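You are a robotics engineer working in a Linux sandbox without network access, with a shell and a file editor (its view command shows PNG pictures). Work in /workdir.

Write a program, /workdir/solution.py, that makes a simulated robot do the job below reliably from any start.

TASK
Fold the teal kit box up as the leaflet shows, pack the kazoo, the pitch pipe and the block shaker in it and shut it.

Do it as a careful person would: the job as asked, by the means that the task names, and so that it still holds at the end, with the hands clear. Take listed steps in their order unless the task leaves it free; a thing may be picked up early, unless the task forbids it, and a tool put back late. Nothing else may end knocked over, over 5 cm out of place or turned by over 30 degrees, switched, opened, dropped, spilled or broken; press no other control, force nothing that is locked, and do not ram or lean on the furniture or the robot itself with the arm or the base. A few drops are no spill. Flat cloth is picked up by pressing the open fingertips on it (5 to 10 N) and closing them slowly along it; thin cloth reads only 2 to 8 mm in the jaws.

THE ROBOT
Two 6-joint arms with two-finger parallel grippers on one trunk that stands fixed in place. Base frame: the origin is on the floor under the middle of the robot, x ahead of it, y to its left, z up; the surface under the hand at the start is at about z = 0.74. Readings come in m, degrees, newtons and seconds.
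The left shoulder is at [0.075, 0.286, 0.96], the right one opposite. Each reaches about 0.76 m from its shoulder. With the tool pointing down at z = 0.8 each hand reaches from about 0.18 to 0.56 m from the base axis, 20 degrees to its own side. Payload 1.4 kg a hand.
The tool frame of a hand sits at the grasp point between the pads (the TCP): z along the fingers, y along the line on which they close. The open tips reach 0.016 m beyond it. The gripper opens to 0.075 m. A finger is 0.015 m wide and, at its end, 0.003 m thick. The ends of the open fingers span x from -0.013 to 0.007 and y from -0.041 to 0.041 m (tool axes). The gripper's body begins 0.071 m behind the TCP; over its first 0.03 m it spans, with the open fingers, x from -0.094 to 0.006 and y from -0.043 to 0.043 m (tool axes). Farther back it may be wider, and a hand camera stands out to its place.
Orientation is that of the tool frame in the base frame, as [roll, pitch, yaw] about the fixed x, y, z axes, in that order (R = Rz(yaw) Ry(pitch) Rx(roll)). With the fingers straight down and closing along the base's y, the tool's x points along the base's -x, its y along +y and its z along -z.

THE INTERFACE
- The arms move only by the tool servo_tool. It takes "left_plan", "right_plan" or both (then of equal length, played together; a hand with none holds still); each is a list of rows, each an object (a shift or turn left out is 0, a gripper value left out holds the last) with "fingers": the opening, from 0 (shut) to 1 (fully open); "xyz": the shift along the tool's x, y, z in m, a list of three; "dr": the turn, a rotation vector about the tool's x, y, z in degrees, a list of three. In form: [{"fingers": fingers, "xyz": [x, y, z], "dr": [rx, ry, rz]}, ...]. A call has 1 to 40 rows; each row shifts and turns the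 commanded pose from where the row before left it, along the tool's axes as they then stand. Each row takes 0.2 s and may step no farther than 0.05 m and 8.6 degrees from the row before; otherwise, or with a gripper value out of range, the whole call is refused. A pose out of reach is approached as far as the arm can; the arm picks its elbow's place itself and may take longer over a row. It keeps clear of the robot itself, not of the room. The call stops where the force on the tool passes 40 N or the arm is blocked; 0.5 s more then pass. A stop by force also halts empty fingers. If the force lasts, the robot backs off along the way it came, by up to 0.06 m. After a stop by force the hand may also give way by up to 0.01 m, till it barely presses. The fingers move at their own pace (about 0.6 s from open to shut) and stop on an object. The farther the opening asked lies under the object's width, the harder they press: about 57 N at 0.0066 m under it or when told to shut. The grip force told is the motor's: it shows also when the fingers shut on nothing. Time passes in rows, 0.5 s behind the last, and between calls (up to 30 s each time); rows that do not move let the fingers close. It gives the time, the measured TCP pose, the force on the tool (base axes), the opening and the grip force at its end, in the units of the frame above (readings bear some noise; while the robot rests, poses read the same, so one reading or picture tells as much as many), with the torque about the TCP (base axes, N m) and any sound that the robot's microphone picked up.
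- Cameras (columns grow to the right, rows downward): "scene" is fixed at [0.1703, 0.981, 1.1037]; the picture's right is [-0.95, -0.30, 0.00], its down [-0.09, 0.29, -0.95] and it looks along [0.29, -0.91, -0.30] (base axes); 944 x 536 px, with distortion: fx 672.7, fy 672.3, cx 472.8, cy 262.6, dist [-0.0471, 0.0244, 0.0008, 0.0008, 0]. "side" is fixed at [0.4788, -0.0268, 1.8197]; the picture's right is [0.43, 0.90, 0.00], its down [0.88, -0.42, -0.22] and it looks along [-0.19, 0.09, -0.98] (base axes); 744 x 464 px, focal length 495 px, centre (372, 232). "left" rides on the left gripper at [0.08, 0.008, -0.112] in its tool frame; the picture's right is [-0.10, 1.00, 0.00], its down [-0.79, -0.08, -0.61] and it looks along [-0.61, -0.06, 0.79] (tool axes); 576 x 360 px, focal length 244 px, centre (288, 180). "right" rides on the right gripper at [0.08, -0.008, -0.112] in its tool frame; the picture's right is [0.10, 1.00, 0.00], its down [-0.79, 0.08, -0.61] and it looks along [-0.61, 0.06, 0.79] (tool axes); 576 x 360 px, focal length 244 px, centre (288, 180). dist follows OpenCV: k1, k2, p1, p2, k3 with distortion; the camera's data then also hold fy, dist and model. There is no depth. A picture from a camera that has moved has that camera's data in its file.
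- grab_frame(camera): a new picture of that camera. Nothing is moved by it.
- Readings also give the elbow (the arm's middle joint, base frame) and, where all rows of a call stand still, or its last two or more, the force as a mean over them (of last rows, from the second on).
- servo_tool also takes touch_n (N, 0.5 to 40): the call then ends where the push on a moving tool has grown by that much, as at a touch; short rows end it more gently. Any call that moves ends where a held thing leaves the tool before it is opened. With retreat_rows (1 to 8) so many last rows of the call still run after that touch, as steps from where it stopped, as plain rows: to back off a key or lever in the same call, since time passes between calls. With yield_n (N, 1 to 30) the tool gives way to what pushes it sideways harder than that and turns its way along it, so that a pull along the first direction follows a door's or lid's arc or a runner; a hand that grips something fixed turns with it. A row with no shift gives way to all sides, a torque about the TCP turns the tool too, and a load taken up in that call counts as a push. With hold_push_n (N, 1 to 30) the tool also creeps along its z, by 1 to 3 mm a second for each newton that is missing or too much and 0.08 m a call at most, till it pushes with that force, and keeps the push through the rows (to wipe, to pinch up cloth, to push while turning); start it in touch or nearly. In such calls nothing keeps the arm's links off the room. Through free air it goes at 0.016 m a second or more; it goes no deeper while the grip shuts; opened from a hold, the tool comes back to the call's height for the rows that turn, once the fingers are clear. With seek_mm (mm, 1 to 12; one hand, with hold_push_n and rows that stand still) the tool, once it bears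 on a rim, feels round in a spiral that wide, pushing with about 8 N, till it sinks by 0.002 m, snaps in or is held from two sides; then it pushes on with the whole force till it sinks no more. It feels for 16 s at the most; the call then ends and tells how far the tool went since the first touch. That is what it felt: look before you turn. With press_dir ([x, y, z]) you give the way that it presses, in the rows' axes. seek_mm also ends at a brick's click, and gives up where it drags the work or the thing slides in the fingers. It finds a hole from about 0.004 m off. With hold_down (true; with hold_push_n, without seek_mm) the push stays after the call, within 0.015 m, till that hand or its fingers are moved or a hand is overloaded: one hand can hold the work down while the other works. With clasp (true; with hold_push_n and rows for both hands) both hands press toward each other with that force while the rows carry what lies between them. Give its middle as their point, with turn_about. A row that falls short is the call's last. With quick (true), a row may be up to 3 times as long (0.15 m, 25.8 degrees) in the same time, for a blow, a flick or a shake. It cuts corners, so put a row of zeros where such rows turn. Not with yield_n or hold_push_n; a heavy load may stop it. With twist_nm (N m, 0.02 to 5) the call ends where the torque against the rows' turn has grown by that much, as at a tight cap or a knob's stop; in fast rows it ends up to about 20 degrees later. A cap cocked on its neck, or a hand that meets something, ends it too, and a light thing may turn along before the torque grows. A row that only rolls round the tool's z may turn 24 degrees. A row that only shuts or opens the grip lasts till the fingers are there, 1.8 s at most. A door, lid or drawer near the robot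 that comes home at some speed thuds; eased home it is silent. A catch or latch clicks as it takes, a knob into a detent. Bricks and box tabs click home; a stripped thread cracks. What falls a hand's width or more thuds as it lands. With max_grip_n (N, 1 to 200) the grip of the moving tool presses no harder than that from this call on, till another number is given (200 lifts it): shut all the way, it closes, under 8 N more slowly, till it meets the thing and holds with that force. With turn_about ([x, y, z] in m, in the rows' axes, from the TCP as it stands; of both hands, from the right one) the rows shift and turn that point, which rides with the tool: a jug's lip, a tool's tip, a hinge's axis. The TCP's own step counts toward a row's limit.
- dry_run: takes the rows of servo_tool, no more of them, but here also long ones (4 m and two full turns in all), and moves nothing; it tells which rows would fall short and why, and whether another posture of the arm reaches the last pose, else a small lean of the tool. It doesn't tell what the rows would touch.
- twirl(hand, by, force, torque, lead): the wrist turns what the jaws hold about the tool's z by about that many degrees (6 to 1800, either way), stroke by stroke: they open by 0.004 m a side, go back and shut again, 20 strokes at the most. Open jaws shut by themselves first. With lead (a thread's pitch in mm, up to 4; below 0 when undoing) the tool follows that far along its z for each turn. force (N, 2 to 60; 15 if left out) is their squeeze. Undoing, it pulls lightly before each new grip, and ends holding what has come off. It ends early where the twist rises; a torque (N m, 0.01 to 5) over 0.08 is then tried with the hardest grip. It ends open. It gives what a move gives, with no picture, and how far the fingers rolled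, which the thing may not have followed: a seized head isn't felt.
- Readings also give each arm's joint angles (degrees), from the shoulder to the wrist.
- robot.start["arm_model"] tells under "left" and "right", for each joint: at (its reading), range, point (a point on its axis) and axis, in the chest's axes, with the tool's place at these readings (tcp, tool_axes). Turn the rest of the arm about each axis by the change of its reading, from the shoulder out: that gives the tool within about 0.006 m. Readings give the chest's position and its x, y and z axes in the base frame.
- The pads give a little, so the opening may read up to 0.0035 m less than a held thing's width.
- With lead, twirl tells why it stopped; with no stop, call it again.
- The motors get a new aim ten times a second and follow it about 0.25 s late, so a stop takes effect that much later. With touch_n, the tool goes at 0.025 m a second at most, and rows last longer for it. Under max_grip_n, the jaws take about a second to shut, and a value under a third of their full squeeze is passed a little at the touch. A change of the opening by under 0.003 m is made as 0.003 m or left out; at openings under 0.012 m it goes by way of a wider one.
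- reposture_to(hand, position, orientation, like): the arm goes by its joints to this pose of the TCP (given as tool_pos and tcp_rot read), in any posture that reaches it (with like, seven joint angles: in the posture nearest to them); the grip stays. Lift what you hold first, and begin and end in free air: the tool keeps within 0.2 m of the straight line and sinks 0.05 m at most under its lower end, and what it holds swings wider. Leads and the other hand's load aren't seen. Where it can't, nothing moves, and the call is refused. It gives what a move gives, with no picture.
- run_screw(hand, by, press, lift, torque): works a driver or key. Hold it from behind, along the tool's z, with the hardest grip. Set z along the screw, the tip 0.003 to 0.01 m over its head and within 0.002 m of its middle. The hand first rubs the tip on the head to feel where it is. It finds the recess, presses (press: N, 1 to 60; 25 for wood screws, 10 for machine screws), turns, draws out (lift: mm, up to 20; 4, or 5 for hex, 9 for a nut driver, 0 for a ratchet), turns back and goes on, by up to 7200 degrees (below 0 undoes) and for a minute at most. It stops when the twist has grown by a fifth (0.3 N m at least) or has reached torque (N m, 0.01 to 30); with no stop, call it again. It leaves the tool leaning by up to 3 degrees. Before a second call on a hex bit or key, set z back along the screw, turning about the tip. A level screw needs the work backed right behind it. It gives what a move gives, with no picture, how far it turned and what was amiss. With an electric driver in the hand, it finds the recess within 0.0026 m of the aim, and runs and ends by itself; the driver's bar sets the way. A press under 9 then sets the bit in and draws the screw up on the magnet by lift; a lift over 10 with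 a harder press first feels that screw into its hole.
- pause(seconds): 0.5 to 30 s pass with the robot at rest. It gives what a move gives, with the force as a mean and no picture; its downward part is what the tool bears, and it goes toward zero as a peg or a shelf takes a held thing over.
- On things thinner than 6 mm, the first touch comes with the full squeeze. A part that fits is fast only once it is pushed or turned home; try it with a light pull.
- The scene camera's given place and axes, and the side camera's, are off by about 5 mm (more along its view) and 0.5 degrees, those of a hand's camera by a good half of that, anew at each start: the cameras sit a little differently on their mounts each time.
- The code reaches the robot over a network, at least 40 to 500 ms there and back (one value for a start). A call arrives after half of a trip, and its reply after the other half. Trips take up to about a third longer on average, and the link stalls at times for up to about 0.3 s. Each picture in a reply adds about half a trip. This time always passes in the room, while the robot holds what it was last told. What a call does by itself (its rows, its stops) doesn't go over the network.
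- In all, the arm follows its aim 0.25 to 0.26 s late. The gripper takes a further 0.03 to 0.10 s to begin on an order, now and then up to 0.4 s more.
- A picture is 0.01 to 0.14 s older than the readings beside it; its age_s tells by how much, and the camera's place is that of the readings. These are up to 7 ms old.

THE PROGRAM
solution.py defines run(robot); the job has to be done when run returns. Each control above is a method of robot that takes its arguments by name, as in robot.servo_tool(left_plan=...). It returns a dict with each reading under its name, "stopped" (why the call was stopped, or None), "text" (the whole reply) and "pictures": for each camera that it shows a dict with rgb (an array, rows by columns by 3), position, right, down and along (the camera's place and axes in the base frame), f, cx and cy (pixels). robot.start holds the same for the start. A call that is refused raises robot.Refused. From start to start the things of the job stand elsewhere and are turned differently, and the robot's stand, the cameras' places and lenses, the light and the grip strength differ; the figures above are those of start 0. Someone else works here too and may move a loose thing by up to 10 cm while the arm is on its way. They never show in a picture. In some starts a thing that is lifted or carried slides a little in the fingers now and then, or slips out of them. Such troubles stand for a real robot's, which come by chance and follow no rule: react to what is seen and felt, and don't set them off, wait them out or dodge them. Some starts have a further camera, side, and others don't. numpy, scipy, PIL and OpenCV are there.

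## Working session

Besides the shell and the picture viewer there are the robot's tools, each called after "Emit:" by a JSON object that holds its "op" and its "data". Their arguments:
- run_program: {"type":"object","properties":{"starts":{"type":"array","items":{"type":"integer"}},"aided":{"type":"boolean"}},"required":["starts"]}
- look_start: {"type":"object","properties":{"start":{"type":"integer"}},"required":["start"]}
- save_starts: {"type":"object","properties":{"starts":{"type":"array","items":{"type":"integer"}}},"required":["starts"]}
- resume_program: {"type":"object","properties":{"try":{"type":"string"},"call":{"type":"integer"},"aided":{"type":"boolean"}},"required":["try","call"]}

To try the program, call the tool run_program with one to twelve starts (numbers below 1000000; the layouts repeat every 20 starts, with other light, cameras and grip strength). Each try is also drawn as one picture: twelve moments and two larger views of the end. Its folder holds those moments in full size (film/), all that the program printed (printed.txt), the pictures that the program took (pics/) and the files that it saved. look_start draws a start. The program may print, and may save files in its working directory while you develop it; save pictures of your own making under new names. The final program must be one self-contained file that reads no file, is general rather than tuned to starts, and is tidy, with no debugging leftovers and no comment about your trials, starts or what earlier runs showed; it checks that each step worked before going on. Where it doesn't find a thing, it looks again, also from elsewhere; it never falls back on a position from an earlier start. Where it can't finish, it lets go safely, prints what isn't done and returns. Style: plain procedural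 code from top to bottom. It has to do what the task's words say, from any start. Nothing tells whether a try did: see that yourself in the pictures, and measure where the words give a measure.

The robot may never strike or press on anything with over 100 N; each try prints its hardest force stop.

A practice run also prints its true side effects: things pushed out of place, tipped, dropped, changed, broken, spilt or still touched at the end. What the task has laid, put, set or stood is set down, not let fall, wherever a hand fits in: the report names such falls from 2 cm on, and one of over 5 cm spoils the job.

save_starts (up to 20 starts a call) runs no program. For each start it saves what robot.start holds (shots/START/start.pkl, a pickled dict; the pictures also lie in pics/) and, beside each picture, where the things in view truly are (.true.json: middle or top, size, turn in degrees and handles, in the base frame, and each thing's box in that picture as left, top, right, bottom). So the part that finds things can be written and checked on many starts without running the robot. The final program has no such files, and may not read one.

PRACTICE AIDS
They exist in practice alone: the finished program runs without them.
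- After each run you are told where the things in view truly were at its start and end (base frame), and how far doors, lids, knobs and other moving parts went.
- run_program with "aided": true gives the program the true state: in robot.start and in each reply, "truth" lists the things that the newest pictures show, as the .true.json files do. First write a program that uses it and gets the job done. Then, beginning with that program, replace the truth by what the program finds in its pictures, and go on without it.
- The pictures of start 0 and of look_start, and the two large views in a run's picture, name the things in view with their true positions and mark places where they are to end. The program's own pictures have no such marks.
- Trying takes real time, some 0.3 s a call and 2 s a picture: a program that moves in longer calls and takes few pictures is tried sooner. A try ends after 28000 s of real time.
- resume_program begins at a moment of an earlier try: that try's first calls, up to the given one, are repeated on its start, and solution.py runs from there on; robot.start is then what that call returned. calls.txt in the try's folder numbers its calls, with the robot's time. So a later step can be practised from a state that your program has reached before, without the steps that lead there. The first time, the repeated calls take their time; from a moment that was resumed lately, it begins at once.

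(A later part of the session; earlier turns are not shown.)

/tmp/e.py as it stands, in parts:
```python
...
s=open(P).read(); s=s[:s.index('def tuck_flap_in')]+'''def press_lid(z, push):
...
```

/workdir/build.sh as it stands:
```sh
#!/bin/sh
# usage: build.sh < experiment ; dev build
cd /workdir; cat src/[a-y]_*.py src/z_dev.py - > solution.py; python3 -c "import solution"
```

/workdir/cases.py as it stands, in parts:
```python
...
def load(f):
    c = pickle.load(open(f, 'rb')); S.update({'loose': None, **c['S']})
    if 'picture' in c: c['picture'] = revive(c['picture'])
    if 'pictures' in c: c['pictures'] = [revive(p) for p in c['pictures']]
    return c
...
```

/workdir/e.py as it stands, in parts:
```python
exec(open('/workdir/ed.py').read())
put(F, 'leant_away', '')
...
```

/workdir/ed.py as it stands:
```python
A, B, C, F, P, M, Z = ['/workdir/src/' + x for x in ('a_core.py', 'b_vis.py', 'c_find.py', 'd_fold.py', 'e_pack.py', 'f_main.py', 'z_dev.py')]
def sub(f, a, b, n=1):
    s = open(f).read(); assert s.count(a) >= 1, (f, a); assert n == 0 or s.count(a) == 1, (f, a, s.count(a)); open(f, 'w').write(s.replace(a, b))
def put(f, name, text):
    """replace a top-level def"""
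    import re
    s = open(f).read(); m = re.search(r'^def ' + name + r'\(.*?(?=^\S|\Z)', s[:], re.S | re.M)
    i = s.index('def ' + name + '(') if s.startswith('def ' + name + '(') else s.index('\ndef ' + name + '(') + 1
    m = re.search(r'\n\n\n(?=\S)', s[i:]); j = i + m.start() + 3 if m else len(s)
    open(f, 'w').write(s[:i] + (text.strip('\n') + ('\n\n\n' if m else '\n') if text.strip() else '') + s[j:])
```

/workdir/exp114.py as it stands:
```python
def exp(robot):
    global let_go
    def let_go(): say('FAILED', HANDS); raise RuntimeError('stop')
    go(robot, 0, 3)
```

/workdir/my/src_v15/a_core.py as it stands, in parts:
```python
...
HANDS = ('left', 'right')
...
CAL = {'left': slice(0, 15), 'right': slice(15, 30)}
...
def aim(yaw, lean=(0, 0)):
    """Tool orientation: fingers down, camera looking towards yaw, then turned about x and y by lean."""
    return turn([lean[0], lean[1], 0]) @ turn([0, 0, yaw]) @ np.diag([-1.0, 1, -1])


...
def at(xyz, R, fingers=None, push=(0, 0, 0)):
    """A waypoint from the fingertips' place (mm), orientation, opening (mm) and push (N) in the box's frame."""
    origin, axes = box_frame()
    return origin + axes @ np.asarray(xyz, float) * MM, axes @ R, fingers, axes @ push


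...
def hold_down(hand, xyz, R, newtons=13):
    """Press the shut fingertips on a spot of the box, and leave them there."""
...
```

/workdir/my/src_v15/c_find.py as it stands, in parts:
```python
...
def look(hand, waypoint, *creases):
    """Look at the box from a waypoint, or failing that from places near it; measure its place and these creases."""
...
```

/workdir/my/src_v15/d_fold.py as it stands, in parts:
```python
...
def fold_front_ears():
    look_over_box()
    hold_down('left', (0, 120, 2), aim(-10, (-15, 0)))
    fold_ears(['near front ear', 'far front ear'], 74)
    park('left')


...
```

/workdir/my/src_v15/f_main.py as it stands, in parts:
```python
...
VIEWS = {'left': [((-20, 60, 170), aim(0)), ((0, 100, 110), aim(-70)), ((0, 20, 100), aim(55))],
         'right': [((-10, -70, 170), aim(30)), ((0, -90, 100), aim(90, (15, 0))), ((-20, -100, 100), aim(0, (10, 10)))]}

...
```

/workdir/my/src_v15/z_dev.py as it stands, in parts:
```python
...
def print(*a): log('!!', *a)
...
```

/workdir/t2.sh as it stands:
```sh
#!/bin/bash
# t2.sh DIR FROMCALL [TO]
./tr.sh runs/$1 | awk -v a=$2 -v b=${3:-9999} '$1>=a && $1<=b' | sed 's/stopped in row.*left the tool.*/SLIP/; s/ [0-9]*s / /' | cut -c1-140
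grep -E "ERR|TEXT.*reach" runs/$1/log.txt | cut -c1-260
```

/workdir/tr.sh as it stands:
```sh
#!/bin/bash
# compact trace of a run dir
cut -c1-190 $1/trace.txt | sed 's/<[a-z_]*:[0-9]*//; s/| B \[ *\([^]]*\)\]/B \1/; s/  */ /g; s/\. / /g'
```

```bash
cd /workdir && cat cases.py; cat > my/u8.py <<'E'
exec(open('/workdir/cases.py').read())
import sys
np.set_printoptions(precision=1, suppress=True, linewidth=200)
d = sys.argv[1]
for k in (0, 2, 3, 12):
    try: s, _ = pickle.load(open(f'/workdir/runs/{d}/st_{k}.pkl', 'rb'))
    except Exception: continue
    print(k, s['mounted']); 
    for h in HANDS: print('  ', h[0], s['est'][CAL[h]], '\n    sd', np.sqrt(np.diag(s['cov']))[CAL[h]])
E
python3 my/u8.py 114_start214; python3 my/u8.py 109_start107
```

```text
import pickle, glob, numpy as np
exec(''.join(open(f).read() for f in sorted(glob.glob('/workdir/src/[a-y]*.py'))))
from PIL import Image
np.set_printoptions(precision=2, suppress=True, linewidth=200)
def revive(p):
    p = dict(p); p['rgb'] = cv2.imdecode(p.pop('png'), 1); hand = p['hand']
    q = prepared(p); q['hand'] = hand
    if hand: q['usable'] = beside_gripper(q, q['gap']); q['teal'] = q['teal'] * q['usable']
    return q
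def load(f):
    c = pickle.load(open(f, 'rb')); S.update({'loose': None, **c['S']})
    if 'picture' in c: c['picture'] = revive(c['picture'])
    if 'pictures' in c: c['pictures'] = [revive(p) for p in c['pictures']]
    return c
def overlay(c, p, R, ang, s=1.0, col=(255, 0, 0)):
    im = cv2.resize(c['rgb'], None, fx=s, fy=s, interpolation=cv2.INTER_CUBIC)
    for n, (A, t) in panel_frames(ang).items():
        o = np.array(PANELS[n][3]) @ A[:, :2].T + t + np.sign((p - t) @ A[:, 2]) * CARD / 2 * A[:, 2]
        cv2.polylines(im, [np.clip(((project(c, p, R, o) + .5) * s - .5) * 8, -1e5, 1e5).astype(np.int32)], True, col, 1, cv2.LINE_AA, 3)
    return im
def sheet(ims, cols=3, out='/workdir/my/m.png'):
    ims = list(ims) + [ims[0] * 0] * (-len(ims) % cols)
    Image.fromarray(np.vstack([np.hstack(ims[i:i + cols]) for i in range(0, len(ims), cols)])).save(out)
0 ['left', 'right', 'right']
   l [ 0.2  0.1 -0.5  0.7 -0.4 -0.3 -5.9  1.2  4.5 -0.4 -0.4  0.6  5.1  4.2  7.1] 
    sd [1.  0.9 1.2 1.3 0.2 1.4 0.5 0.6 0.6 0.2 0.2 0.2 4.5 6.8 6.2]
   r [ 1.1  0.3  1.9  6.9 -1.6 -1.3  5.5 -0.5 -4.5  0.1  0.1 -0.2 44.6 -9.1  9.8] 
    sd [0.5 0.8 1.3 1.3 0.3 0.7 0.5 0.6 0.5 0.2 0.2 0.2 4.4 4.  7.2]
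2 ['left', 'right', 'right']
   l [-1.1 -0.9  0.3  0.9 -0.1 -2.6 -6.2  1.8  4.1 -0.2 -0.2  0.7  9.2 -5.5  3.9] 
    sd [0.8 0.5 0.9 0.8 0.1 0.8 0.5 0.5 0.6 0.1 0.1 0.2 3.6 5.7 3.9]
   r [  1.3   0.4   1.7   6.9  -1.5  -1.    5.5  -0.5  -4.6   0.1   0.1  -0.2  42.6 -11.7   9.8] 
    sd [0.5 0.8 1.2 1.3 0.3 0.7 0.5 0.6 0.5 0.2 0.2 0.2 4.3 3.7 7.2]
0 ['left', 'left', 'right', 'right']
   l [  0.3  -0.4  -0.7  -2.2   1.7  -3.3   0.4   1.1   0.1  -0.1  -0.3   0.2 -10.   -5.    2.1] 
    sd [0.9 0.8 1.1 1.3 0.2 1.6 0.4 0.6 0.4 0.2 0.2 0.2 4.3 6.4 5.8]
   r [ 0.3 -0.6 -0.3  0.3  2.1  1.8  0.4 -2.6 -0.5 -0.1 -0.1  0.2  1.7  2.8  1.8] 
    sd [0.6 0.7 1.1 1.1 0.2 1.1 0.6 0.6 0.5 0.2 0.2 0.2 4.3 4.6 5.5]
2 ['left', 'left', 'right', 'right']
   l [ 0.1 -0.9  0.4 -2.9  1.6 -3.7  0.5  1.1  0.1 -0.  -0.3  0.2 -7.7 -6.   3.9] 
    sd [0.8 0.3 0.9 0.8 0.1 0.8 0.4 0.4 0.4 0.1 0.1 0.2 3.5 5.2 3.7]
   r [ 0.4 -0.6 -0.2  0.1  2.1  1.9  0.4 -2.6 -0.5 -0.1 -0.   0.2  1.6  2.3  2.4] 
    sd [0.6 0.7 1.  1.  0.2 1.  0.6 0.6 0.5 0.2 0.2 0.2 4.1 4.3 5.3]
3 ['left', 'left', 'right', 'right']
   l [ 0.1 -0.9  0.4 -2.9  1.7 -3.8  0.5  1.2  0.1 -0.  -0.3  0.2 -7.9 -5.7  3.9] 
    sd [0.7 0.3 0.9 0.8 0.1 0.7 0.4 0.4 0.4 0.1 0.1 0.2 3.5 5.  3.6]
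   r [ 0.3 -0.7 -0.1  0.1  2.1  1.9  0.4 -2.6 -0.5 -0.1 -0.1  0.2  2.   2.3  2.4] 
    sd [0.6 0.7 1.  1.  0.2 1.  0.5 0.6 0.5 0.2 0.2 0.2 4.1 4.2 5.3]
12 ['left', 'left', 'right', 'right']
   l [ 0.3 -0.9  0.4 -2.9  1.7 -4.1  0.5  1.2 -0.  -0.  -0.3  0.2 -7.6 -4.1  3.4] 
    sd [0.5 0.2 0.6 0.5 0.1 0.3 0.3 0.3 0.4 0.1 0.1 0.2 3.2 3.7 2. ]
   r [ 0.5 -0.3 -0.7  0.2  2.1  2.7  0.3 -2.6 -0.7 -0.1  0.   0.1 -0.1 -0.7  1.9] 
    sd [0.5 0.4 0.8 0.7 0.2 0.6 0.4 0.5 0.4 0.1 0.2 0.2 3.5 3.7 3. ]
```

```bash
cd /workdir && python3 - <<'E'
exec(open('/workdir/ed.py').read())
sub(M, """         'right': [((-10, -70, 170), aim(30)), ((0, -90, 100), aim(90, (15, 0))), ((-20, -100, 100), aim(0, (10, 10)))]}""",
"""         'right': [((-10, -70, 170), aim(30)), ((0, -90, 100), aim(90, (15, 0))), ((-20, -100, 100), aim(0, (10, 10))),
                   ((10, -80, 110), aim(-55))]}""")
sub(F, """    hold_down('left', (0, 120, 2), aim(-10, (-15, 0)))
""", """    hold_down('left', (0, 120, 2), aim(-10, (-15, 0)))
    look('right', at((10, -100, 100), aim(-55)))
""")
E
python3 kin.py 40 $(seq 0 19) | cut -c1-30,60-400 | grep -v "OK$"; ./build.sh < exp114.py
```

```text
(no output)
```

Emit:
{"op": "run_program", "data": {"starts": [214,74,110,101], "aided": true}}

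```text
start 214: the program ran to its end; ended at 641 s after 227 calls; force stops 2, the hardest at 40 N; side effects: none; picture: runs/115_start214/film.png
truly, at the start (base frame, m): teal kit box middle [0.4, 0.243, 0.741], turned 4.0 degrees; kazoo middle [0.466, -0.213, 0.753], turned 8.0 degrees; teal kit box inside top [0.4, 0.245, 0.743], turned 4.0 degrees; pitch pipe middle [0.467, -0.03, 0.749], turned -28.0 degrees; block shaker middle [0.332, -0.147, 0.755], turned -2.0 degrees; teal kit box left side middle [0.296, 0.236, 0.741], turned to 0.0 degrees (shut 90.0, open 0.0); teal kit box left front ear middle [0.304, 0.124, 0.741], turned to -0.0 degrees (shut 90.0, open 0.0); teal kit box front wall middle [0.408, 0.134, 0.741], turned to -0.0 degrees (shut 90.0, open 0.0); teal kit box wall top middle [0.41, 0.108, 0.741], turned to -0.0 degrees (shut 90.0, open 0.0); teal kit box inner wall middle [0.412, 0.083, 0.741], turned to 0.0 degrees (shut 90.0, open 0.0); teal kit box left back ear middle [0.289, 0.344, 0.741], turned to 0.0 degrees (shut 90.0, open 0.0); teal kit box back wall middle [0.392, 0.352, 0.741], turned to -0.0 degrees (shut 90.0, open 0.0); teal kit box right side middle [0.504, 0.251, 0.741], turned to 0.0 degrees (shut 90.0, open 0.0); teal kit box right front ear middle [0.512, 0.139, 0.741], turned to -0.0 degrees (shut 90.0, open 0.0); teal kit box right back ear middle [0.496, 0.359, 0.741], turned to 0.0 degrees (shut 90.0, open 0.0); teal kit box left lid wing middle [0.29, 0.452, 0.741], turned to 0.0 degrees (shut 90.0, open 0.0)
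truly, at the end (base frame, m): teal kit box middle [0.36, 0.113, 0.742], turned -1.0 degrees; kazoo middle [0.466, -0.213, 0.753], turned 8.0 degrees; teal kit box inside top [0.36, 0.115, 0.743], turned -1.0 degrees; pitch pipe middle [0.379, -0.231, 0.749], turned -60.0 degrees; block shaker middle [0.332, -0.147, 0.755], turned -2.0 degrees; teal kit box right front ear middle [0.419, 0.025, 0.77], turned to 82.0 degrees (shut 90.0, open 0.0); teal kit box left front ear middle [0.298, 0.029, 0.772], turned to 87.1 degrees (shut 90.0, open 0.0); teal kit box front wall middle [0.359, 0.004, 0.742], turned to 0.1 degrees (shut 90.0, open 0.0); teal kit box wall top middle [0.359, -0.022, 0.742], turned to -0.2 degrees (shut 90.0, open 0.0); teal kit box inner wall middle [0.358, -0.048, 0.742], turned to 0.2 degrees (shut 90.0, open 0.0); teal kit box right side middle [0.447, 0.112, 0.764], turned to 76.2 degrees (shut 90.0, open 0.0); teal kit box left side middle [0.271, 0.114, 0.763], turned to 71.7 degrees (shut 90.0, open 0.0); teal kit box back wall middle [0.361, 0.222, 0.742], turned to -0.0 degrees (shut 90.0, open 0.0); teal kit box right back ear middle [0.448, 0.221, 0.763], turned to 0.0 degrees (shut 90.0, open 0.0); teal kit box left back ear middle [0.273, 0.222, 0.763], turned to 0.0 degrees (shut 90.0, open 0.0); teal kit box lid flap middle [0.363, 0.426, 0.741], turned to 0.0 degrees (shut 90.0, open 0.0)
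truly, parts that move: teal kit box left side turns from 90 (shut) to 0 (open) degrees: 0 at the start, 0 to 127.3 on the way, 71.7 at the end; teal kit box left front ear turns from 90 (shut) to 0 (open) degrees: -0 at the start, -1.3 to 145.9 on the way, 87.1 at the end; teal kit box front wall turns from 90 (shut) to 0 (open) degrees: -0 at the start, -0 to 0.1 on the way, 0.1 at the end; teal kit box wall top turns from 90 (shut) to 0 (open) degrees: -0 at the start, -0.2 to 0.1 on the way, -0.2 at the end; teal kit box inner wall turns from 90 (shut) to 0 (open) degrees: 0 at the start, 0 to 0.3 on the way, 0.2 at the end; teal kit box left back ear turns from 90 (shut) to 0 (open) degrees: 0 at the start, 0 to 0 on the way, 0 at the end; teal kit box back wall turns from 90 (shut) to 0 (open) degrees: -0 at the start, -0 to -0 on the way, -0 at the end; teal kit box right side turns from 90 (shut) to 0 (open) degrees: 0 at the start, 0 to 130.9 on the way, 76.2 at the end

start 74: the program ran to its end; ended at 629 s after 244 calls; force stops 0; side effects: none; picture: runs/115_start74/film.png
truly, at the start (base frame, m): teal kit box middle [0.4, 0.243, 0.741], turned 4.0 degrees; kazoo middle [0.466, -0.213, 0.753], turned 8.0 degrees; teal kit box inside top [0.4, 0.245, 0.743], turned 4.0 degrees; pitch pipe middle [0.467, -0.03, 0.749], turned -28.0 degrees; block shaker middle [0.332, -0.147, 0.755], turned -2.0 degrees; teal kit box left side middle [0.296, 0.236, 0.741], turned to 0.0 degrees (shut 90.0, open 0.0); teal kit box left front ear middle [0.304, 0.124, 0.741], turned to -0.0 degrees (shut 90.0, open 0.0); teal kit box front wall middle [0.408, 0.134, 0.741], turned to -0.0 degrees (shut 90.0, open 0.0); teal kit box left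 back ear middle [0.289, 0.344, 0.741], turned to 0.0 degrees (shut 90.0, open 0.0); teal kit box wall top middle [0.41, 0.108, 0.741], turned to -0.0 degrees (shut 90.0, open 0.0); teal kit box back wall middle [0.392, 0.352, 0.741], turned to -0.0 degrees (shut 90.0, open 0.0); teal kit box inner wall middle [0.412, 0.083, 0.741], turned to 0.0 degrees (shut 90.0, open 0.0); teal kit box right side middle [0.504, 0.251, 0.741], turned to 0.0 degrees (shut 90.0, open 0.0); teal kit box right front ear middle [0.512, 0.139, 0.741], turned to -0.0 degrees (shut 90.0, open 0.0); teal kit box right back ear middle [0.496, 0.359, 0.741], turned to 0.0 degrees (shut 90.0, open 0.0); teal kit box left lid wing middle [0.29, 0.452, 0.741], turned to 0.0 degrees (shut 90.0, open 0.0)
truly, at the end (base frame, m): teal kit box middle [0.365, 0.104, 0.742], turned -2.0 degrees; kazoo middle [0.466, -0.213, 0.753], turned 8.0 degrees; teal kit box inside top [0.365, 0.106, 0.743], turned -2.0 degrees; pitch pipe middle [0.381, -0.231, 0.749], turned -58.0 degrees; block shaker middle [0.332, -0.147, 0.755], turned -2.0 degrees; teal kit box right front ear middle [0.424, 0.015, 0.771], turned to 82.2 degrees (shut 90.0, open 0.0); teal kit box left front ear middle [0.304, 0.02, 0.77], turned to 84.8 degrees (shut 90.0, open 0.0); teal kit box front wall middle [0.362, -0.005, 0.742], turned to 0.0 degrees (shut 90.0, open 0.0); teal kit box wall top middle [0.361, -0.031, 0.742], turned to -0.2 degrees (shut 90.0, open 0.0); teal kit box inner wall middle [0.361, -0.057, 0.742], turned to 0.2 degrees (shut 90.0, open 0.0); teal kit box right side middle [0.454, 0.101, 0.763], turned to 72.5 degrees (shut 90.0, open 0.0); teal kit box left side middle [0.278, 0.106, 0.764], turned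 to 76.1 degrees (shut 90.0, open 0.0); teal kit box back wall middle [0.368, 0.213, 0.742], turned to -0.0 degrees (shut 90.0, open 0.0); teal kit box right back ear middle [0.457, 0.21, 0.763], turned to 0.0 degrees (shut 90.0, open 0.0); teal kit box left back ear middle [0.281, 0.215, 0.763], turned to -0.5 degrees (shut 90.0, open 0.0); teal kit box lid flap middle [0.374, 0.417, 0.742], turned to 0.0 degrees (shut 90.0, open 0.0)
truly, parts that move: teal kit box left side turns from 90 (shut) to 0 (open) degrees: 0 at the start, 0 to 134.4 on the way, 76.1 at the end; teal kit box left front ear turns from 90 (shut) to 0 (open) degrees: -0 at the start, -0.5 to 142.4 on the way, 84.8 at the end; teal kit box front wall turns from 90 (shut) to 0 (open) degrees: -0 at the start, -0 to -0 on the way, 0 at the end; teal kit box left back ear turns from 90 (shut) to 0 (open) degrees: 0 at the start, -0.5 to 0 on the way, -0.5 at the end; teal kit box wall top turns from 90 (shut) to 0 (open) degrees: -0 at the start, -0.2 to 0.1 on the way, -0.2 at the end; teal kit box back wall turns from 90 (shut) to 0 (open) degrees: -0 at the start, -0 to -0 on the way, -0 at the end; teal kit box inner wall turns from 90 (shut) to 0 (open) degrees: 0 at the start, 0 to 0.3 on the way, 0.2 at the end; teal kit box right side turns from 90 (shut) to 0 (open) degrees: 0 at the start, 0 to 127 on the way, 72.5 at the end

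start 110: the program ran to its end; ended at 948 s after 351 calls; force stops 0; side effects: none; picture: runs/115_start110/film.png
truly, at the start (base frame, m): teal kit box middle [0.385, 0.251, 0.741], turned -10.0 degrees; kazoo middle [0.446, -0.129, 0.753], turned -170.0 degrees; teal kit box inside top [0.385, 0.253, 0.743], turned -10.0 degrees; pitch pipe middle [0.426, -0.013, 0.749], turned -10.0 degrees; block shaker middle [0.29, -0.006, 0.755], turned 150.0 degrees; blue patch lead middle [0.315, -0.407, 0.743]; blue patch plug middle [0.295, -0.512, 0.747], turned 111.0 degrees; yellow patch lead middle [0.395, -0.407, 0.743]; blue patch plug middle [0.335, -0.512, 0.747], turned 12.0 degrees; yellow patch plug middle [0.375, -0.512, 0.747], turned 171.0 degrees; yellow patch plug middle [0.415, -0.512, 0.747], turned 14.0 degrees; teal kit box left side middle [0.282, 0.269, 0.741], turned to 0.0 degrees (shut 90.0, open 0.0); teal kit box left front ear middle [0.263, 0.159, 0.741], turned to -0.0 degrees (shut 90.0, open 0.0); red patch lead middle [0.475, -0.407, 0.743]; teal kit box front wall middle [0.366, 0.143, 0.741], turned to -0.0 degrees (shut 90.0, open 0.0); red patch plug middle [0.455, -0.512, 0.747], turned 128.0 degrees
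truly, at the end (base frame, m): teal kit box middle [0.362, 0.122, 0.742], turned -4.0 degrees; kazoo middle [0.446, -0.129, 0.753], turned -170.0 degrees; teal kit box inside top [0.362, 0.124, 0.743], turned -4.0 degrees; pitch pipe middle [0.36, -0.305, 0.749], turned -39.0 degrees; block shaker middle [0.365, -0.211, 0.755], turned -177.0 degrees; teal kit box right front ear middle [0.418, 0.032, 0.772], turned to 84.0 degrees (shut 90.0, open 0.0); teal kit box left front ear middle [0.296, 0.04, 0.771], turned to 83.5 degrees (shut 90.0, open 0.0); teal kit box front wall middle [0.355, 0.013, 0.742], turned to 0.0 degrees (shut 90.0, open 0.0); teal kit box wall top middle [0.353, -0.013, 0.742], turned to -0.2 degrees (shut 90.0, open 0.0); teal kit box inner wall middle [0.352, -0.038, 0.742], turned to 0.1 degrees (shut 90.0, open 0.0); teal kit box right side middle [0.451, 0.116, 0.763], turned to 70.5 degrees (shut 90.0, open 0.0); teal kit box left side middle [0.275, 0.128, 0.763], turned to 74.7 degrees (shut 90.0, open 0.0); teal kit box back wall middle [0.369, 0.231, 0.742], turned to -0.0 degrees (shut 90.0, open 0.0); teal kit box right back ear middle [0.458, 0.225, 0.763], turned to 0.0 degrees (shut 90.0, open 0.0); teal kit box left back ear middle [0.282, 0.236, 0.763], turned to -0.2 degrees (shut 90.0, open 0.0); teal kit box lid flap middle [0.382, 0.434, 0.742], turned to 0.0 degrees (shut 90.0, open 0.0)
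truly, parts that move: teal kit box left side turns from 90 (shut) to 0 (open) degrees: 0 at the start, 0 to 134.3 on the way, 74.7 at the end; teal kit box left front ear turns from 90 (shut) to 0 (open) degrees: -0 at the start, -0.3 to 140.3 on the way, 83.5 at the end; teal kit box front wall turns from 90 (shut) to 0 (open) degrees: -0 at the start, -0 to -0 on the way, 0 at the end; teal kit box wall top turns from 90 (shut) to 0 (open) degrees: -0 at the start, -0.2 to 0.1 on the way, -0.2 at the end; teal kit box left back ear turns from 90 (shut) to 0 (open) degrees: 0 at the start, -0.2 to 0 on the way, -0.2 at the end; teal kit box back wall turns from 90 (shut) to 0 (open) degrees: -0 at the start, -0 to 0.1 on the way, -0 at the end; teal kit box right side turns from 90 (shut) to 0 (open) degrees: 0 at the start, 0 to 123.8 on the way, 70.5 at the end; teal kit box right back ear turns from 90 (shut) to 0 (open) degrees: 0 at the start, 0 to 0 on the way, 0 at the end

start 101: the program ran to its end; ended at 525 s after 206 calls; force stops 0; side effects: none; picture: runs/115_start101/film.png
truly, at the start (base frame, m): teal kit box middle [0.292, -0.077, 0.741], turned 6.0 degrees; kazoo middle [0.223, -0.314, 0.753], turned -73.0 degrees; teal kit box inside top [0.291, -0.076, 0.743], turned 6.0 degrees; pitch pipe middle [0.321, -0.317, 0.749], turned 89.0 degrees; block shaker middle [0.429, -0.406, 0.755], turned 8.0 degrees; teal kit box left side middle [0.188, -0.088, 0.741], turned to 0.0 degrees (shut 90.0, open 0.0); teal kit box back wall middle [0.28, 0.031, 0.741], turned to -0.0 degrees (shut 90.0, open 0.0); teal kit box left back ear middle [0.177, 0.02, 0.741], turned to 0.0 degrees (shut 90.0, open 0.0); teal kit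 box right side middle [0.395, -0.067, 0.741], turned to 0.0 degrees (shut 90.0, open 0.0); teal kit box front wall middle [0.303, -0.186, 0.741], turned to -0.0 degrees (shut 90.0, open 0.0); teal kit box right back ear middle [0.384, 0.041, 0.741], turned to 0.0 degrees (shut 90.0, open 0.0); teal kit box inner wall middle [0.308, -0.237, 0.741], turned to 0.0 degrees (shut 90.0, open 0.0); teal kit box left front ear middle [0.2, -0.199, 0.741], turned to -0.0 degrees (shut 90.0, open 0.0); teal kit box wall top middle [0.306, -0.212, 0.741], turned to -0.0 degrees (shut 90.0, open 0.0); teal kit box right front ear middle [0.407, -0.178, 0.741], turned to -0.0 degrees (shut 90.0, open 0.0); teal kit box lid middle [0.269, 0.135, 0.741], turned to 0.0 degrees (shut 90.0, open 0.0)
truly, at the end (base frame, m): teal kit box middle [0.365, 0.101, 0.742], turned -2.0 degrees; kazoo middle [0.223, -0.314, 0.753], turned -73.0 degrees; teal kit box inside top [0.365, 0.102, 0.743], turned -2.0 degrees; pitch pipe middle [0.321, -0.317, 0.749], turned 89.0 degrees; block shaker middle [0.429, -0.406, 0.755], turned 8.0 degrees; teal kit box right front ear middle [0.422, 0.014, 0.771], turned to 86.2 degrees (shut 90.0, open 0.0); teal kit box left front ear middle [0.302, 0.018, 0.771], turned to 87.0 degrees (shut 90.0, open 0.0); teal kit box front wall middle [0.362, -0.008, 0.742], turned to 0.0 degrees (shut 90.0, open 0.0); teal kit box wall top middle [0.361, -0.034, 0.742], turned to -0.2 degrees (shut 90.0, open 0.0); teal kit box inner wall middle [0.36, -0.06, 0.742], turned to 0.2 degrees (shut 90.0, open 0.0); teal kit box right side middle [0.452, 0.098, 0.763], turned to 74.8 degrees (shut 90.0, open 0.0); teal kit box left side middle [0.277, 0.103, 0.763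], turned to 74.4 degrees (shut 90.0, open 0.0); leaflet middle [0.584, -0.008, 0.873], turned -87.0 degrees; teal kit box back wall middle [0.368, 0.21, 0.742], turned to -0.0 degrees (shut 90.0, open 0.0); teal kit box right back ear middle [0.455, 0.207, 0.763], turned to 0.0 degrees (shut 90.0, open 0.0); teal kit box left back ear middle [0.28, 0.212, 0.763], turned to -0.0 degrees (shut 90.0, open 0.0)
truly, parts that move: teal kit box left side turns from 90 (shut) to 0 (open) degrees: 0 at the start, 0 to 134 on the way, 74.4 at the end; teal kit box back wall turns from 90 (shut) to 0 (open) degrees: -0 at the start, -0 to 0.1 on the way, -0 at the end; teal kit box left back ear turns from 90 (shut) to 0 (open) degrees: 0 at the start, 0 to 0 on the way, -0 at the end; teal kit box right side turns from 90 (shut) to 0 (open) degrees: 0 at the start, 0 to 130.5 on the way, 74.8 at the end; teal kit box front wall turns from 90 (shut) to 0 (open) degrees: -0 at the start, -0 to -0 on the way, 0 at the end; teal kit box right back ear turns from 90 (shut) to 0 (open) degrees: 0 at the start, 0 to 0 on the way, 0 at the end; teal kit box inner wall turns from 90 (shut) to 0 (open) degrees: 0 at the start, 0 to 0.3 on the way, 0.2 at the end; teal kit box left front ear turns from 90 (shut) to 0 (open) degrees: -0 at the start, -0 to 145.9 on the way, 87 at the end
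```

```bash
cd /workdir && cp my/final_v15.py solution.py; for s in 214 74 110 101; do echo "# $s"; grep -E "fit r|spot .* n6|!!|== 3|ERR" runs/115_start$s/log.txt | cut -c1-150; ./t2.sh 115_start$s 0 | grep -A1 -E "sweep_ear:1113" | grep 1113; done; python3 my/u8.py 115_start214 | grep -A1 "  r"
```

```text
# 214
  15 fit r ok 253/275 d[  8. -40.   3.]  box [408. 250.   7.] err [8. 7. 3.]
  17 fit r ok 191/236 d[-2. -0. -1.]  box [408. 249.   6.] err [8. 6. 2.]
  19 fit r ok 284/319 d[-6.  2. -0.]  box [413. 247.   5.] err [13.  4.  1.]
  21 fit r ok 121/148 d[ 0. -2. -1.]  box [413. 248.   5.] err [13.  5.  1.]
  36 spot pitch n6 [473. -30.   0.] true [467. -30. 152.   9.   0.]
  36 spot kazoo n6 [ 497.5 -211.     9. ] true [ 466. -213.    8.   13.    0.]
  36 spot block n6 [ 341.  -145.5    0. ] true [ 332. -147.  178.   15.    0.]
  204 fit r ok 110/123 d[ 9. -4. -2.]  box [360. 112.  -0.] err [-0. -1.  1.]
  224 fit r ok 142/247 d[ 4. -3. -2.] nFE90/87(n26) fFE85/82(n28) box [356. 113.   0.] err [-4.  0.  1.]
[227 641s real 687] == 3 fold_front_ears | nS72 nFE87 fS76 fFE82 | box [360. 113.  -1.]
!! The box is folded, packed and shut.
209 sweep_ear:1113 | nS72 nFE-1 B 360 113 -1 | r[-121.9 -121.4 18.3] g0.0/40 F[-0 -1 7.] 
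217 sweep_ear:1113 | fFE2 B 360 113 -1 | r[ 113.6 -117.9 13.6] g0.0/39 F[-0 -1 1.] 
# 74
  15 fit r BAD 13/281 d[-24.  -9.   1.]  box [401. 243.   5.] err [1. 0. 1.]
  18 fit r ok 284/289 d[  4. -30.   0.]  box [406. 247.   7.] err [6. 4. 3.]
  20 fit r ok 214/242 d[-0.  0.  2.]  box [407. 248.   7.] err [7. 5. 3.]
  22 fit r ok 283/296 d[ 5.  2. -1.]  box [405. 245.   5.] err [5. 2. 1.]
  24 fit r ok 123/141 d[-0. -1.  1.]  box [405. 246.   6.] err [5. 3. 2.]
  39 spot pitch n6 [468.5 -31.5   0. ] true [467. -30. 152.   9.   0.]
  39 spot kazoo n6 [ 494.5 -208.     9. ] true [ 466. -213.    8.   13.    0.]
  39 spot block n6 [ 332. -150.    0.] true [ 332. -147.  178.   15.    0.]
  221 fit r ok 107/118 d[ 8. -2. -0.]  box [364. 103.  -1.] err [-1. -1.  1.]
  241 fit r ok 158/253 d[ 7. -3. -3.] nFE87/85(n31) fFE84/82(n44) box [359. 105.  -1.] err [-6.  1.  1.]
[244 629s real 691] == 3 fold_front_ears | nS76 nFE85 fS72 fFE82 | box [365. 104.  -2.]
!! The box is folded, packed and shut.
226 sweep_ear:1113 | nFE1 B 365 104 -2 | r[-116.8 -122.6 16.3] g0.0/37 F[-0 -0 5.] 
234 sweep_ear:1113 | fFE1 B 365 104 -2 | r[ 115.3 -119.5 10.3] g0.0/37 F[-2 -1 2.] 
# 110
  15 fit r ok 253/266 d[-1. -3.  1.]  box [386. 255.  -9.] err [1. 4. 1.]
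  17 fit r ok 202/224 d[ 2. -1.  4.]  box [384. 254. -10.] err [-1.  3.  0.]
  19 fit r ok 244/266 d[-4.  2. -0.]  box [388. 251. -10.] err [ 3.  0. -0.]
  21 fit r ok 132/162 d[3. 1. 0.]  box [385. 251. -10.] err [ 0. -0.  0.]
  36 spot pitch n6 [426.5 -13.5   0. ] true [426. -13. 170.   9.   0.]
  36 spot kazoo n6 [ 443.5 -131.5  192. ] true [ 446. -129.   10.   13.    0.]
  36 spot block n6 [291.5  -7.5 150. ] true [290.  -6. 150.  15.   0.]
  328 fit r ok 107/117 d[ 2. -1.  1.]  box [363. 121.  -3.] err [ 1. -1.  1.]
  348 fit r ok 138/199 d[ 2. -6. -1.] nFE87/84(n31) fFE86/84(n47) box [363. 125.  -4.] err [1. 3. 0.]
[351 948s real 1086] == 3 fold_front_ears | nS75 nFE84 fS70 fFE84 | box [362. 122.  -4.]
!! The box is folded, packed and shut.
333 sweep_ear:1113 | B 362 122 -4 | r[-114.8 -123.3 12.8] g0.0/43 F[-0 -0 2.] 
341 sweep_ear:1113 | B 362 122 -4 | r[ 118.2 -123.1 10.8] g0.0/43 F[4 3 1.] 
# 101
  18 fit r ok 241/252 d[-5.  2. -4.]  box [293. -75.   7.] err [1. 2. 1.]
  20 fit r ok 210/234 d[ 2. -2.  0.]  box [292. -75.   6.] err [-0.  2. -0.]
  23 fit r ok 203/234 d[-0.  1.  0.]  box [291. -78.   6.] err [-1. -1. -0.]
  26 fit r ok 129/141 d[-1.  0.  1.]  box [292. -77.   6.] err [-0. -0. -0.]
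  41 spot pitch n6 [ 320.  -313.5    0. ] true [ 321. -317.   89.    9.    0.]
  41 spot kazoo n6 [ 224.5 -319.   291. ] true [ 223. -314.  107.   13.    0.]
  41 spot block n6 [ 429.5 -409.5    6. ] true [ 429. -406.    8.   15.    0.]
  183 fit r ok 122/125 d[ 1. -2.  1.]  box [365. 102.  -2.] err [0. 1. 0.]
  203 fit r ok 166/238 d[ 1. -2. -1.] nFE90/87(n30) fFE88/86(n43) box [365. 103.  -1.] err [-0.  2.  1.]
[206 525s real 594] == 3 fold_front_ears | nS74 fS75 nFE87 fFE86 | box [365. 101.  -2.]
!! The box is folded, packed and shut.
188 sweep_ear:1113 | B 365 101 -2 | r[-114.3 -122 13.6] g0.0/43 F[ 1 -0 2.] 
196 sweep_ear:1113 | B 365 101 -2 | r[ 120.9 -121.6 31.7] g0.0/44 F[-2 1 7.] 
   r [ 1.2  0.4  1.8  7.  -1.6 -1.2  5.9 -0.8 -5.   0.1  0.  -0.3 44.5 -9.8  9.9] 
    sd [0.5 0.8 1.3 1.3 0.3 0.7 0.5 0.6 0.5 0.2 0.2 0.2 4.4 4.  7.2]
--
   r [  1.4   0.4   1.5   7.2  -1.6  -1.    5.9  -0.7  -5.    0.1  -0.   -0.3  42.8 -12.2   9.4] 
    sd [0.5 0.8 1.2 1.3 0.3 0.6 0.5 0.6 0.5 0.2 0.2 0.2 4.2 3.7 7.1]
--
   r [  1.4  -0.8   1.6   8.3  -1.6  -0.9   5.9  -0.6  -4.9   0.2  -0.   -0.2  46.  -11.8  -0.9] 
    sd [0.5 0.5 1.1 1.1 0.2 0.5 0.4 0.5 0.4 0.2 0.1 0.2 3.9 3.6 5.1]
```

```bash
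cd /workdir && md5sum solution.py my/final_v15.py && diff -r src my/src_v15; cat final.sh; ls
```

```text
9f7af1fa4d6365d7ee0187240dea193d  solution.py
9f7af1fa4d6365d7ee0187240dea193d  my/final_v15.py
diff -r src/d_fold.py my/src_v15/d_fold.py
310d309
<     look('right', at((10, -100, 100), aim(-55)))
diff -r src/f_main.py my/src_v15/f_main.py
7,8c7
<          'right': [((-10, -70, 170), aim(30)), ((0, -90, 100), aim(90, (15, 0))), ((-20, -100, 100), aim(0, (10, 10))),
<                    ((10, -80, 110), aim(-55))]}
---
>          'right': [((-10, -70, 170), aim(30)), ((0, -90, 100), aim(90, (15, 0))), ((-20, -100, 100), aim(0, (10, 10)))]}
#!/bin/sh
cd /workdir; cat src/[a-y]_*.py | grep -v '# DEV$' > solution.py; python3 -c "import solution"
build.sh
cal1.py
cal2.py
cal3.py
cal4.py
cal5.py
cal6.py
cal7.py
cal8.py
cases.py
dev0.py
e.py
ed.py
exp.py
exp043.py
exp046.py
exp051.py
exp052.py
exp056.py
exp059.py
exp063.py
exp069.py
exp071.py
exp072.py
exp080.py
exp081.py
exp082.py
exp083.py
exp093.py
exp094.py
exp095.py
exp096.py
exp097.py
exp114.py
final.sh
findbox.py
fits.py
hand1.py
kin.py
kin0.py
lag.py
last.sh
lay.py
ll.sh
mont.py
my
off.py
pics
pin.py
reach.py
rect.py
rmap.py
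runs
shots
sm.sh
solution.py
spots.py
spots2.py
src
start0
t.py
t2.sh
tab.py
tab2.py
tab3.py
tips.py
top.py
tr.sh
vis0.py
```

```bash
cd /workdir && cat my/chk.py; ls -d */111_* 2>/dev/null | head -20
```

```text
import sys, glob, re, os, numpy as np
from PIL import Image, ImageDraw
rows = []
for d in sorted(glob.glob(f'/workdir/runs/{sys.argv[1]}')):
    ps = sorted(glob.glob(d + '/pics/*.png'), key=lambda p: int(os.path.basename(p).split('_')[0]))
    cams = [os.path.basename(p).split('_')[1][0] for p in ps]
    s = ''.join(cams)
    k = [m.end() for m in re.finditer('r{5,}', s)][-1] - 1
    ims = [ps[k], [p for p in ps if 'right' in p][-1], ps[-1]]
    row = Image.new('RGB', (3 * 432, 270))
    for i, p in enumerate(ims): row.paste(Image.open(p).convert('RGB').resize((432, 270), Image.LANCZOS), (i * 432, 0))
    ImageDraw.Draw(row).text((4, 4), d.split('start')[-1], fill=(255, 255, 0)); rows.append(row)
for j in range(0, len(rows), 5):
    Image.fromarray(np.vstack([np.array(r) for r in rows[j:j + 5]])).save(f'/workdir/my/chk{j // 5}.png')
runs/111_start210
runs/111_start211
runs/111_start212
runs/111_start213
runs/111_start214
runs/111_start215
runs/111_start216
runs/111_start217
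runs/111_start218
runs/111_start219
```

```bash
cd /workdir && python3 my/chk.py '111_start21[0-35-9]' && ls -la my/chk*.png
```

```text
-rw-r--r-- 1 agent agent 2655166 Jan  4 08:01 my/chk0.png
-rw-r--r-- 1 agent agent 2176972 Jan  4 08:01 my/chk1.png
```

View /workdir/my/chk0.png

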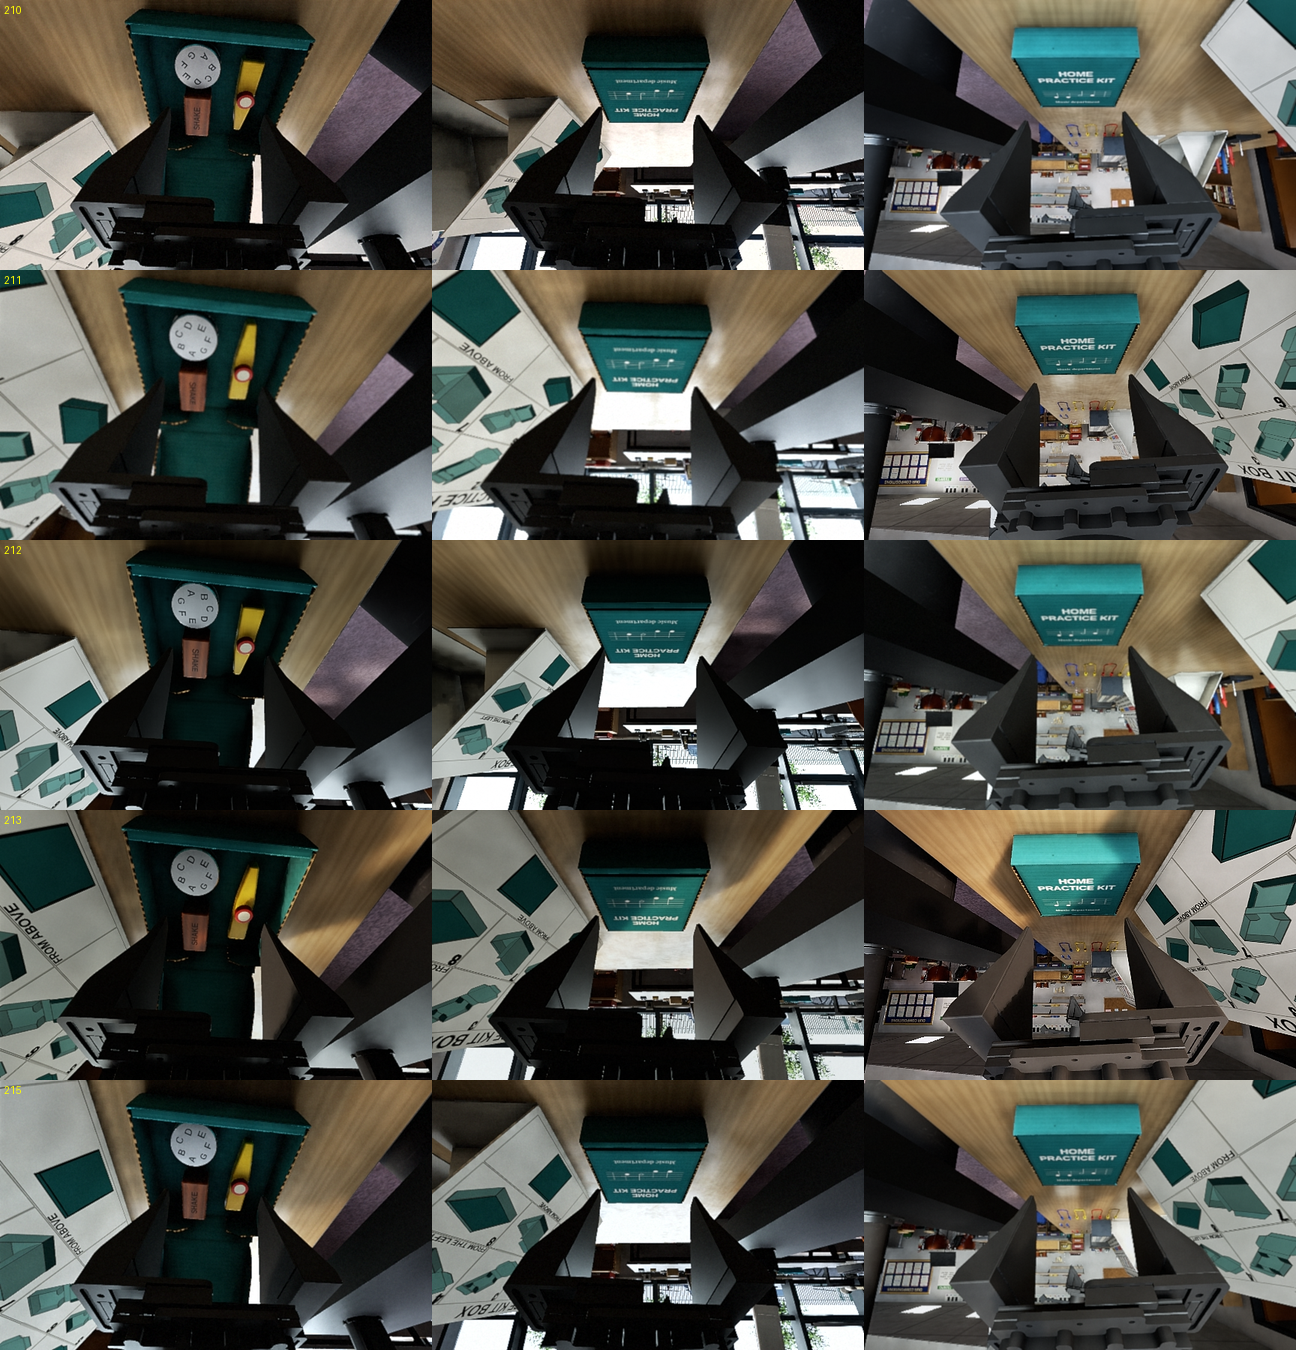

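View /workdir/my/chk1.png

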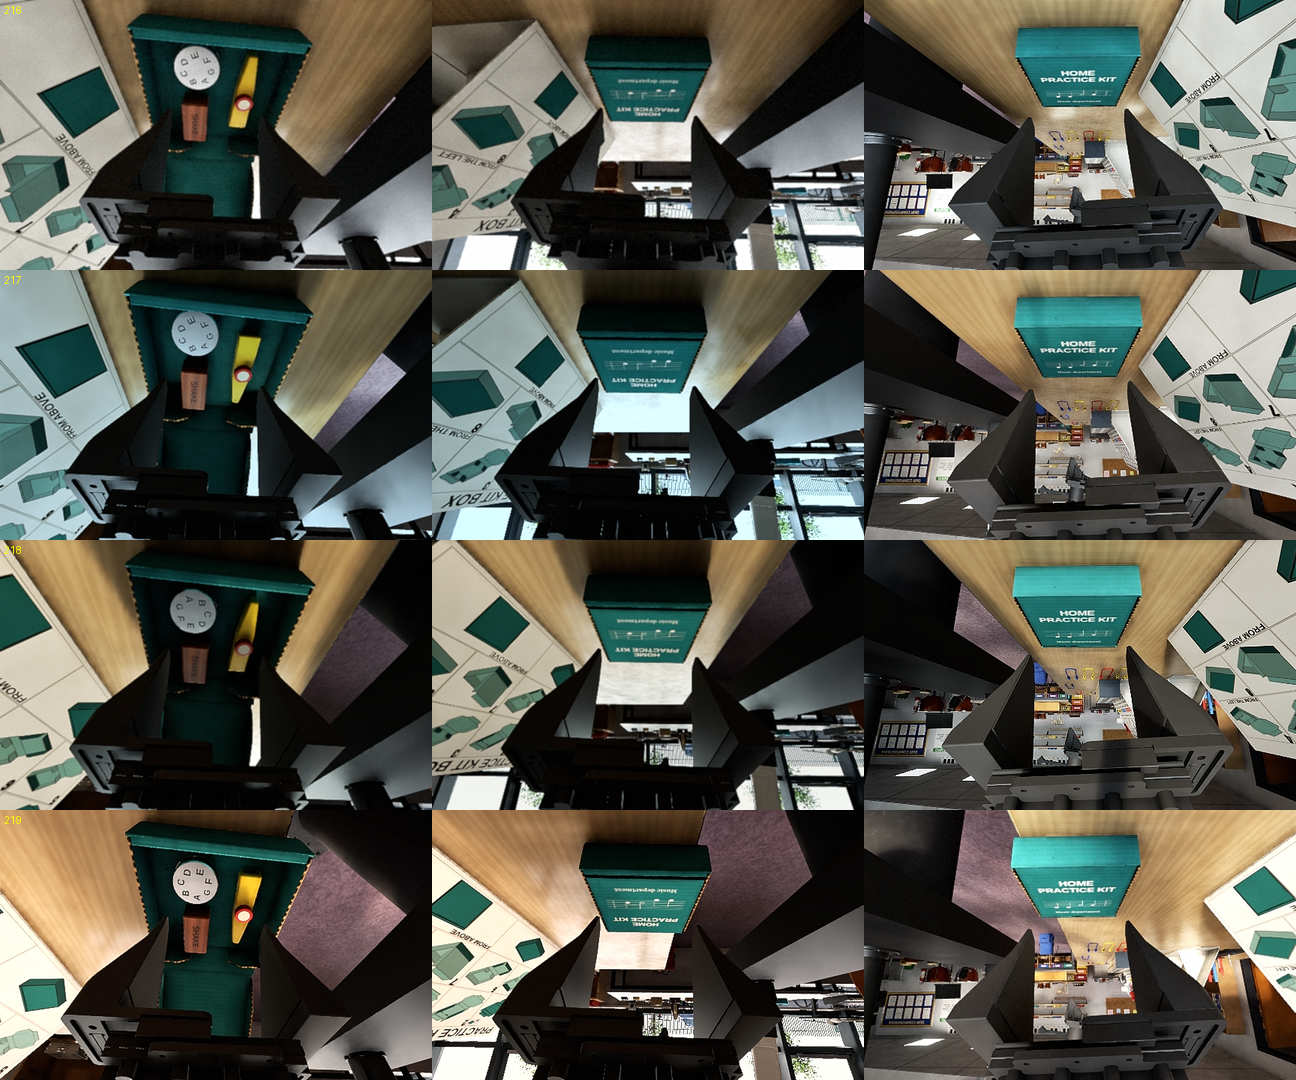

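```bash
cd /workdir && cp -r src my/src_v16 && ./final.sh && cp solution.py my/final_v16.py && md5sum solution.py && diff solution.py my/final_v15.py; grep -n "truth\|DEV\|open(" solution.py; wc -l solution.py
```

```text
cd76b7a9cbc60927b29ecfddbdf18b56  solution.py
1265d1264
<     look('right', at((10, -100, 100), aim(-55)))
1681,1682c1680
<          'right': [((-10, -70, 170), aim(30)), ((0, -90, 100), aim(90, (15, 0))), ((-20, -100, 100), aim(0, (10, 10))),
<                    ((10, -80, 110), aim(-55))]}
---
>          'right': [((-10, -70, 170), aim(30)), ((0, -90, 100), aim(90, (15, 0))), ((-20, -100, 100), aim(0, (10, 10)))]}
1749 solution.py
```

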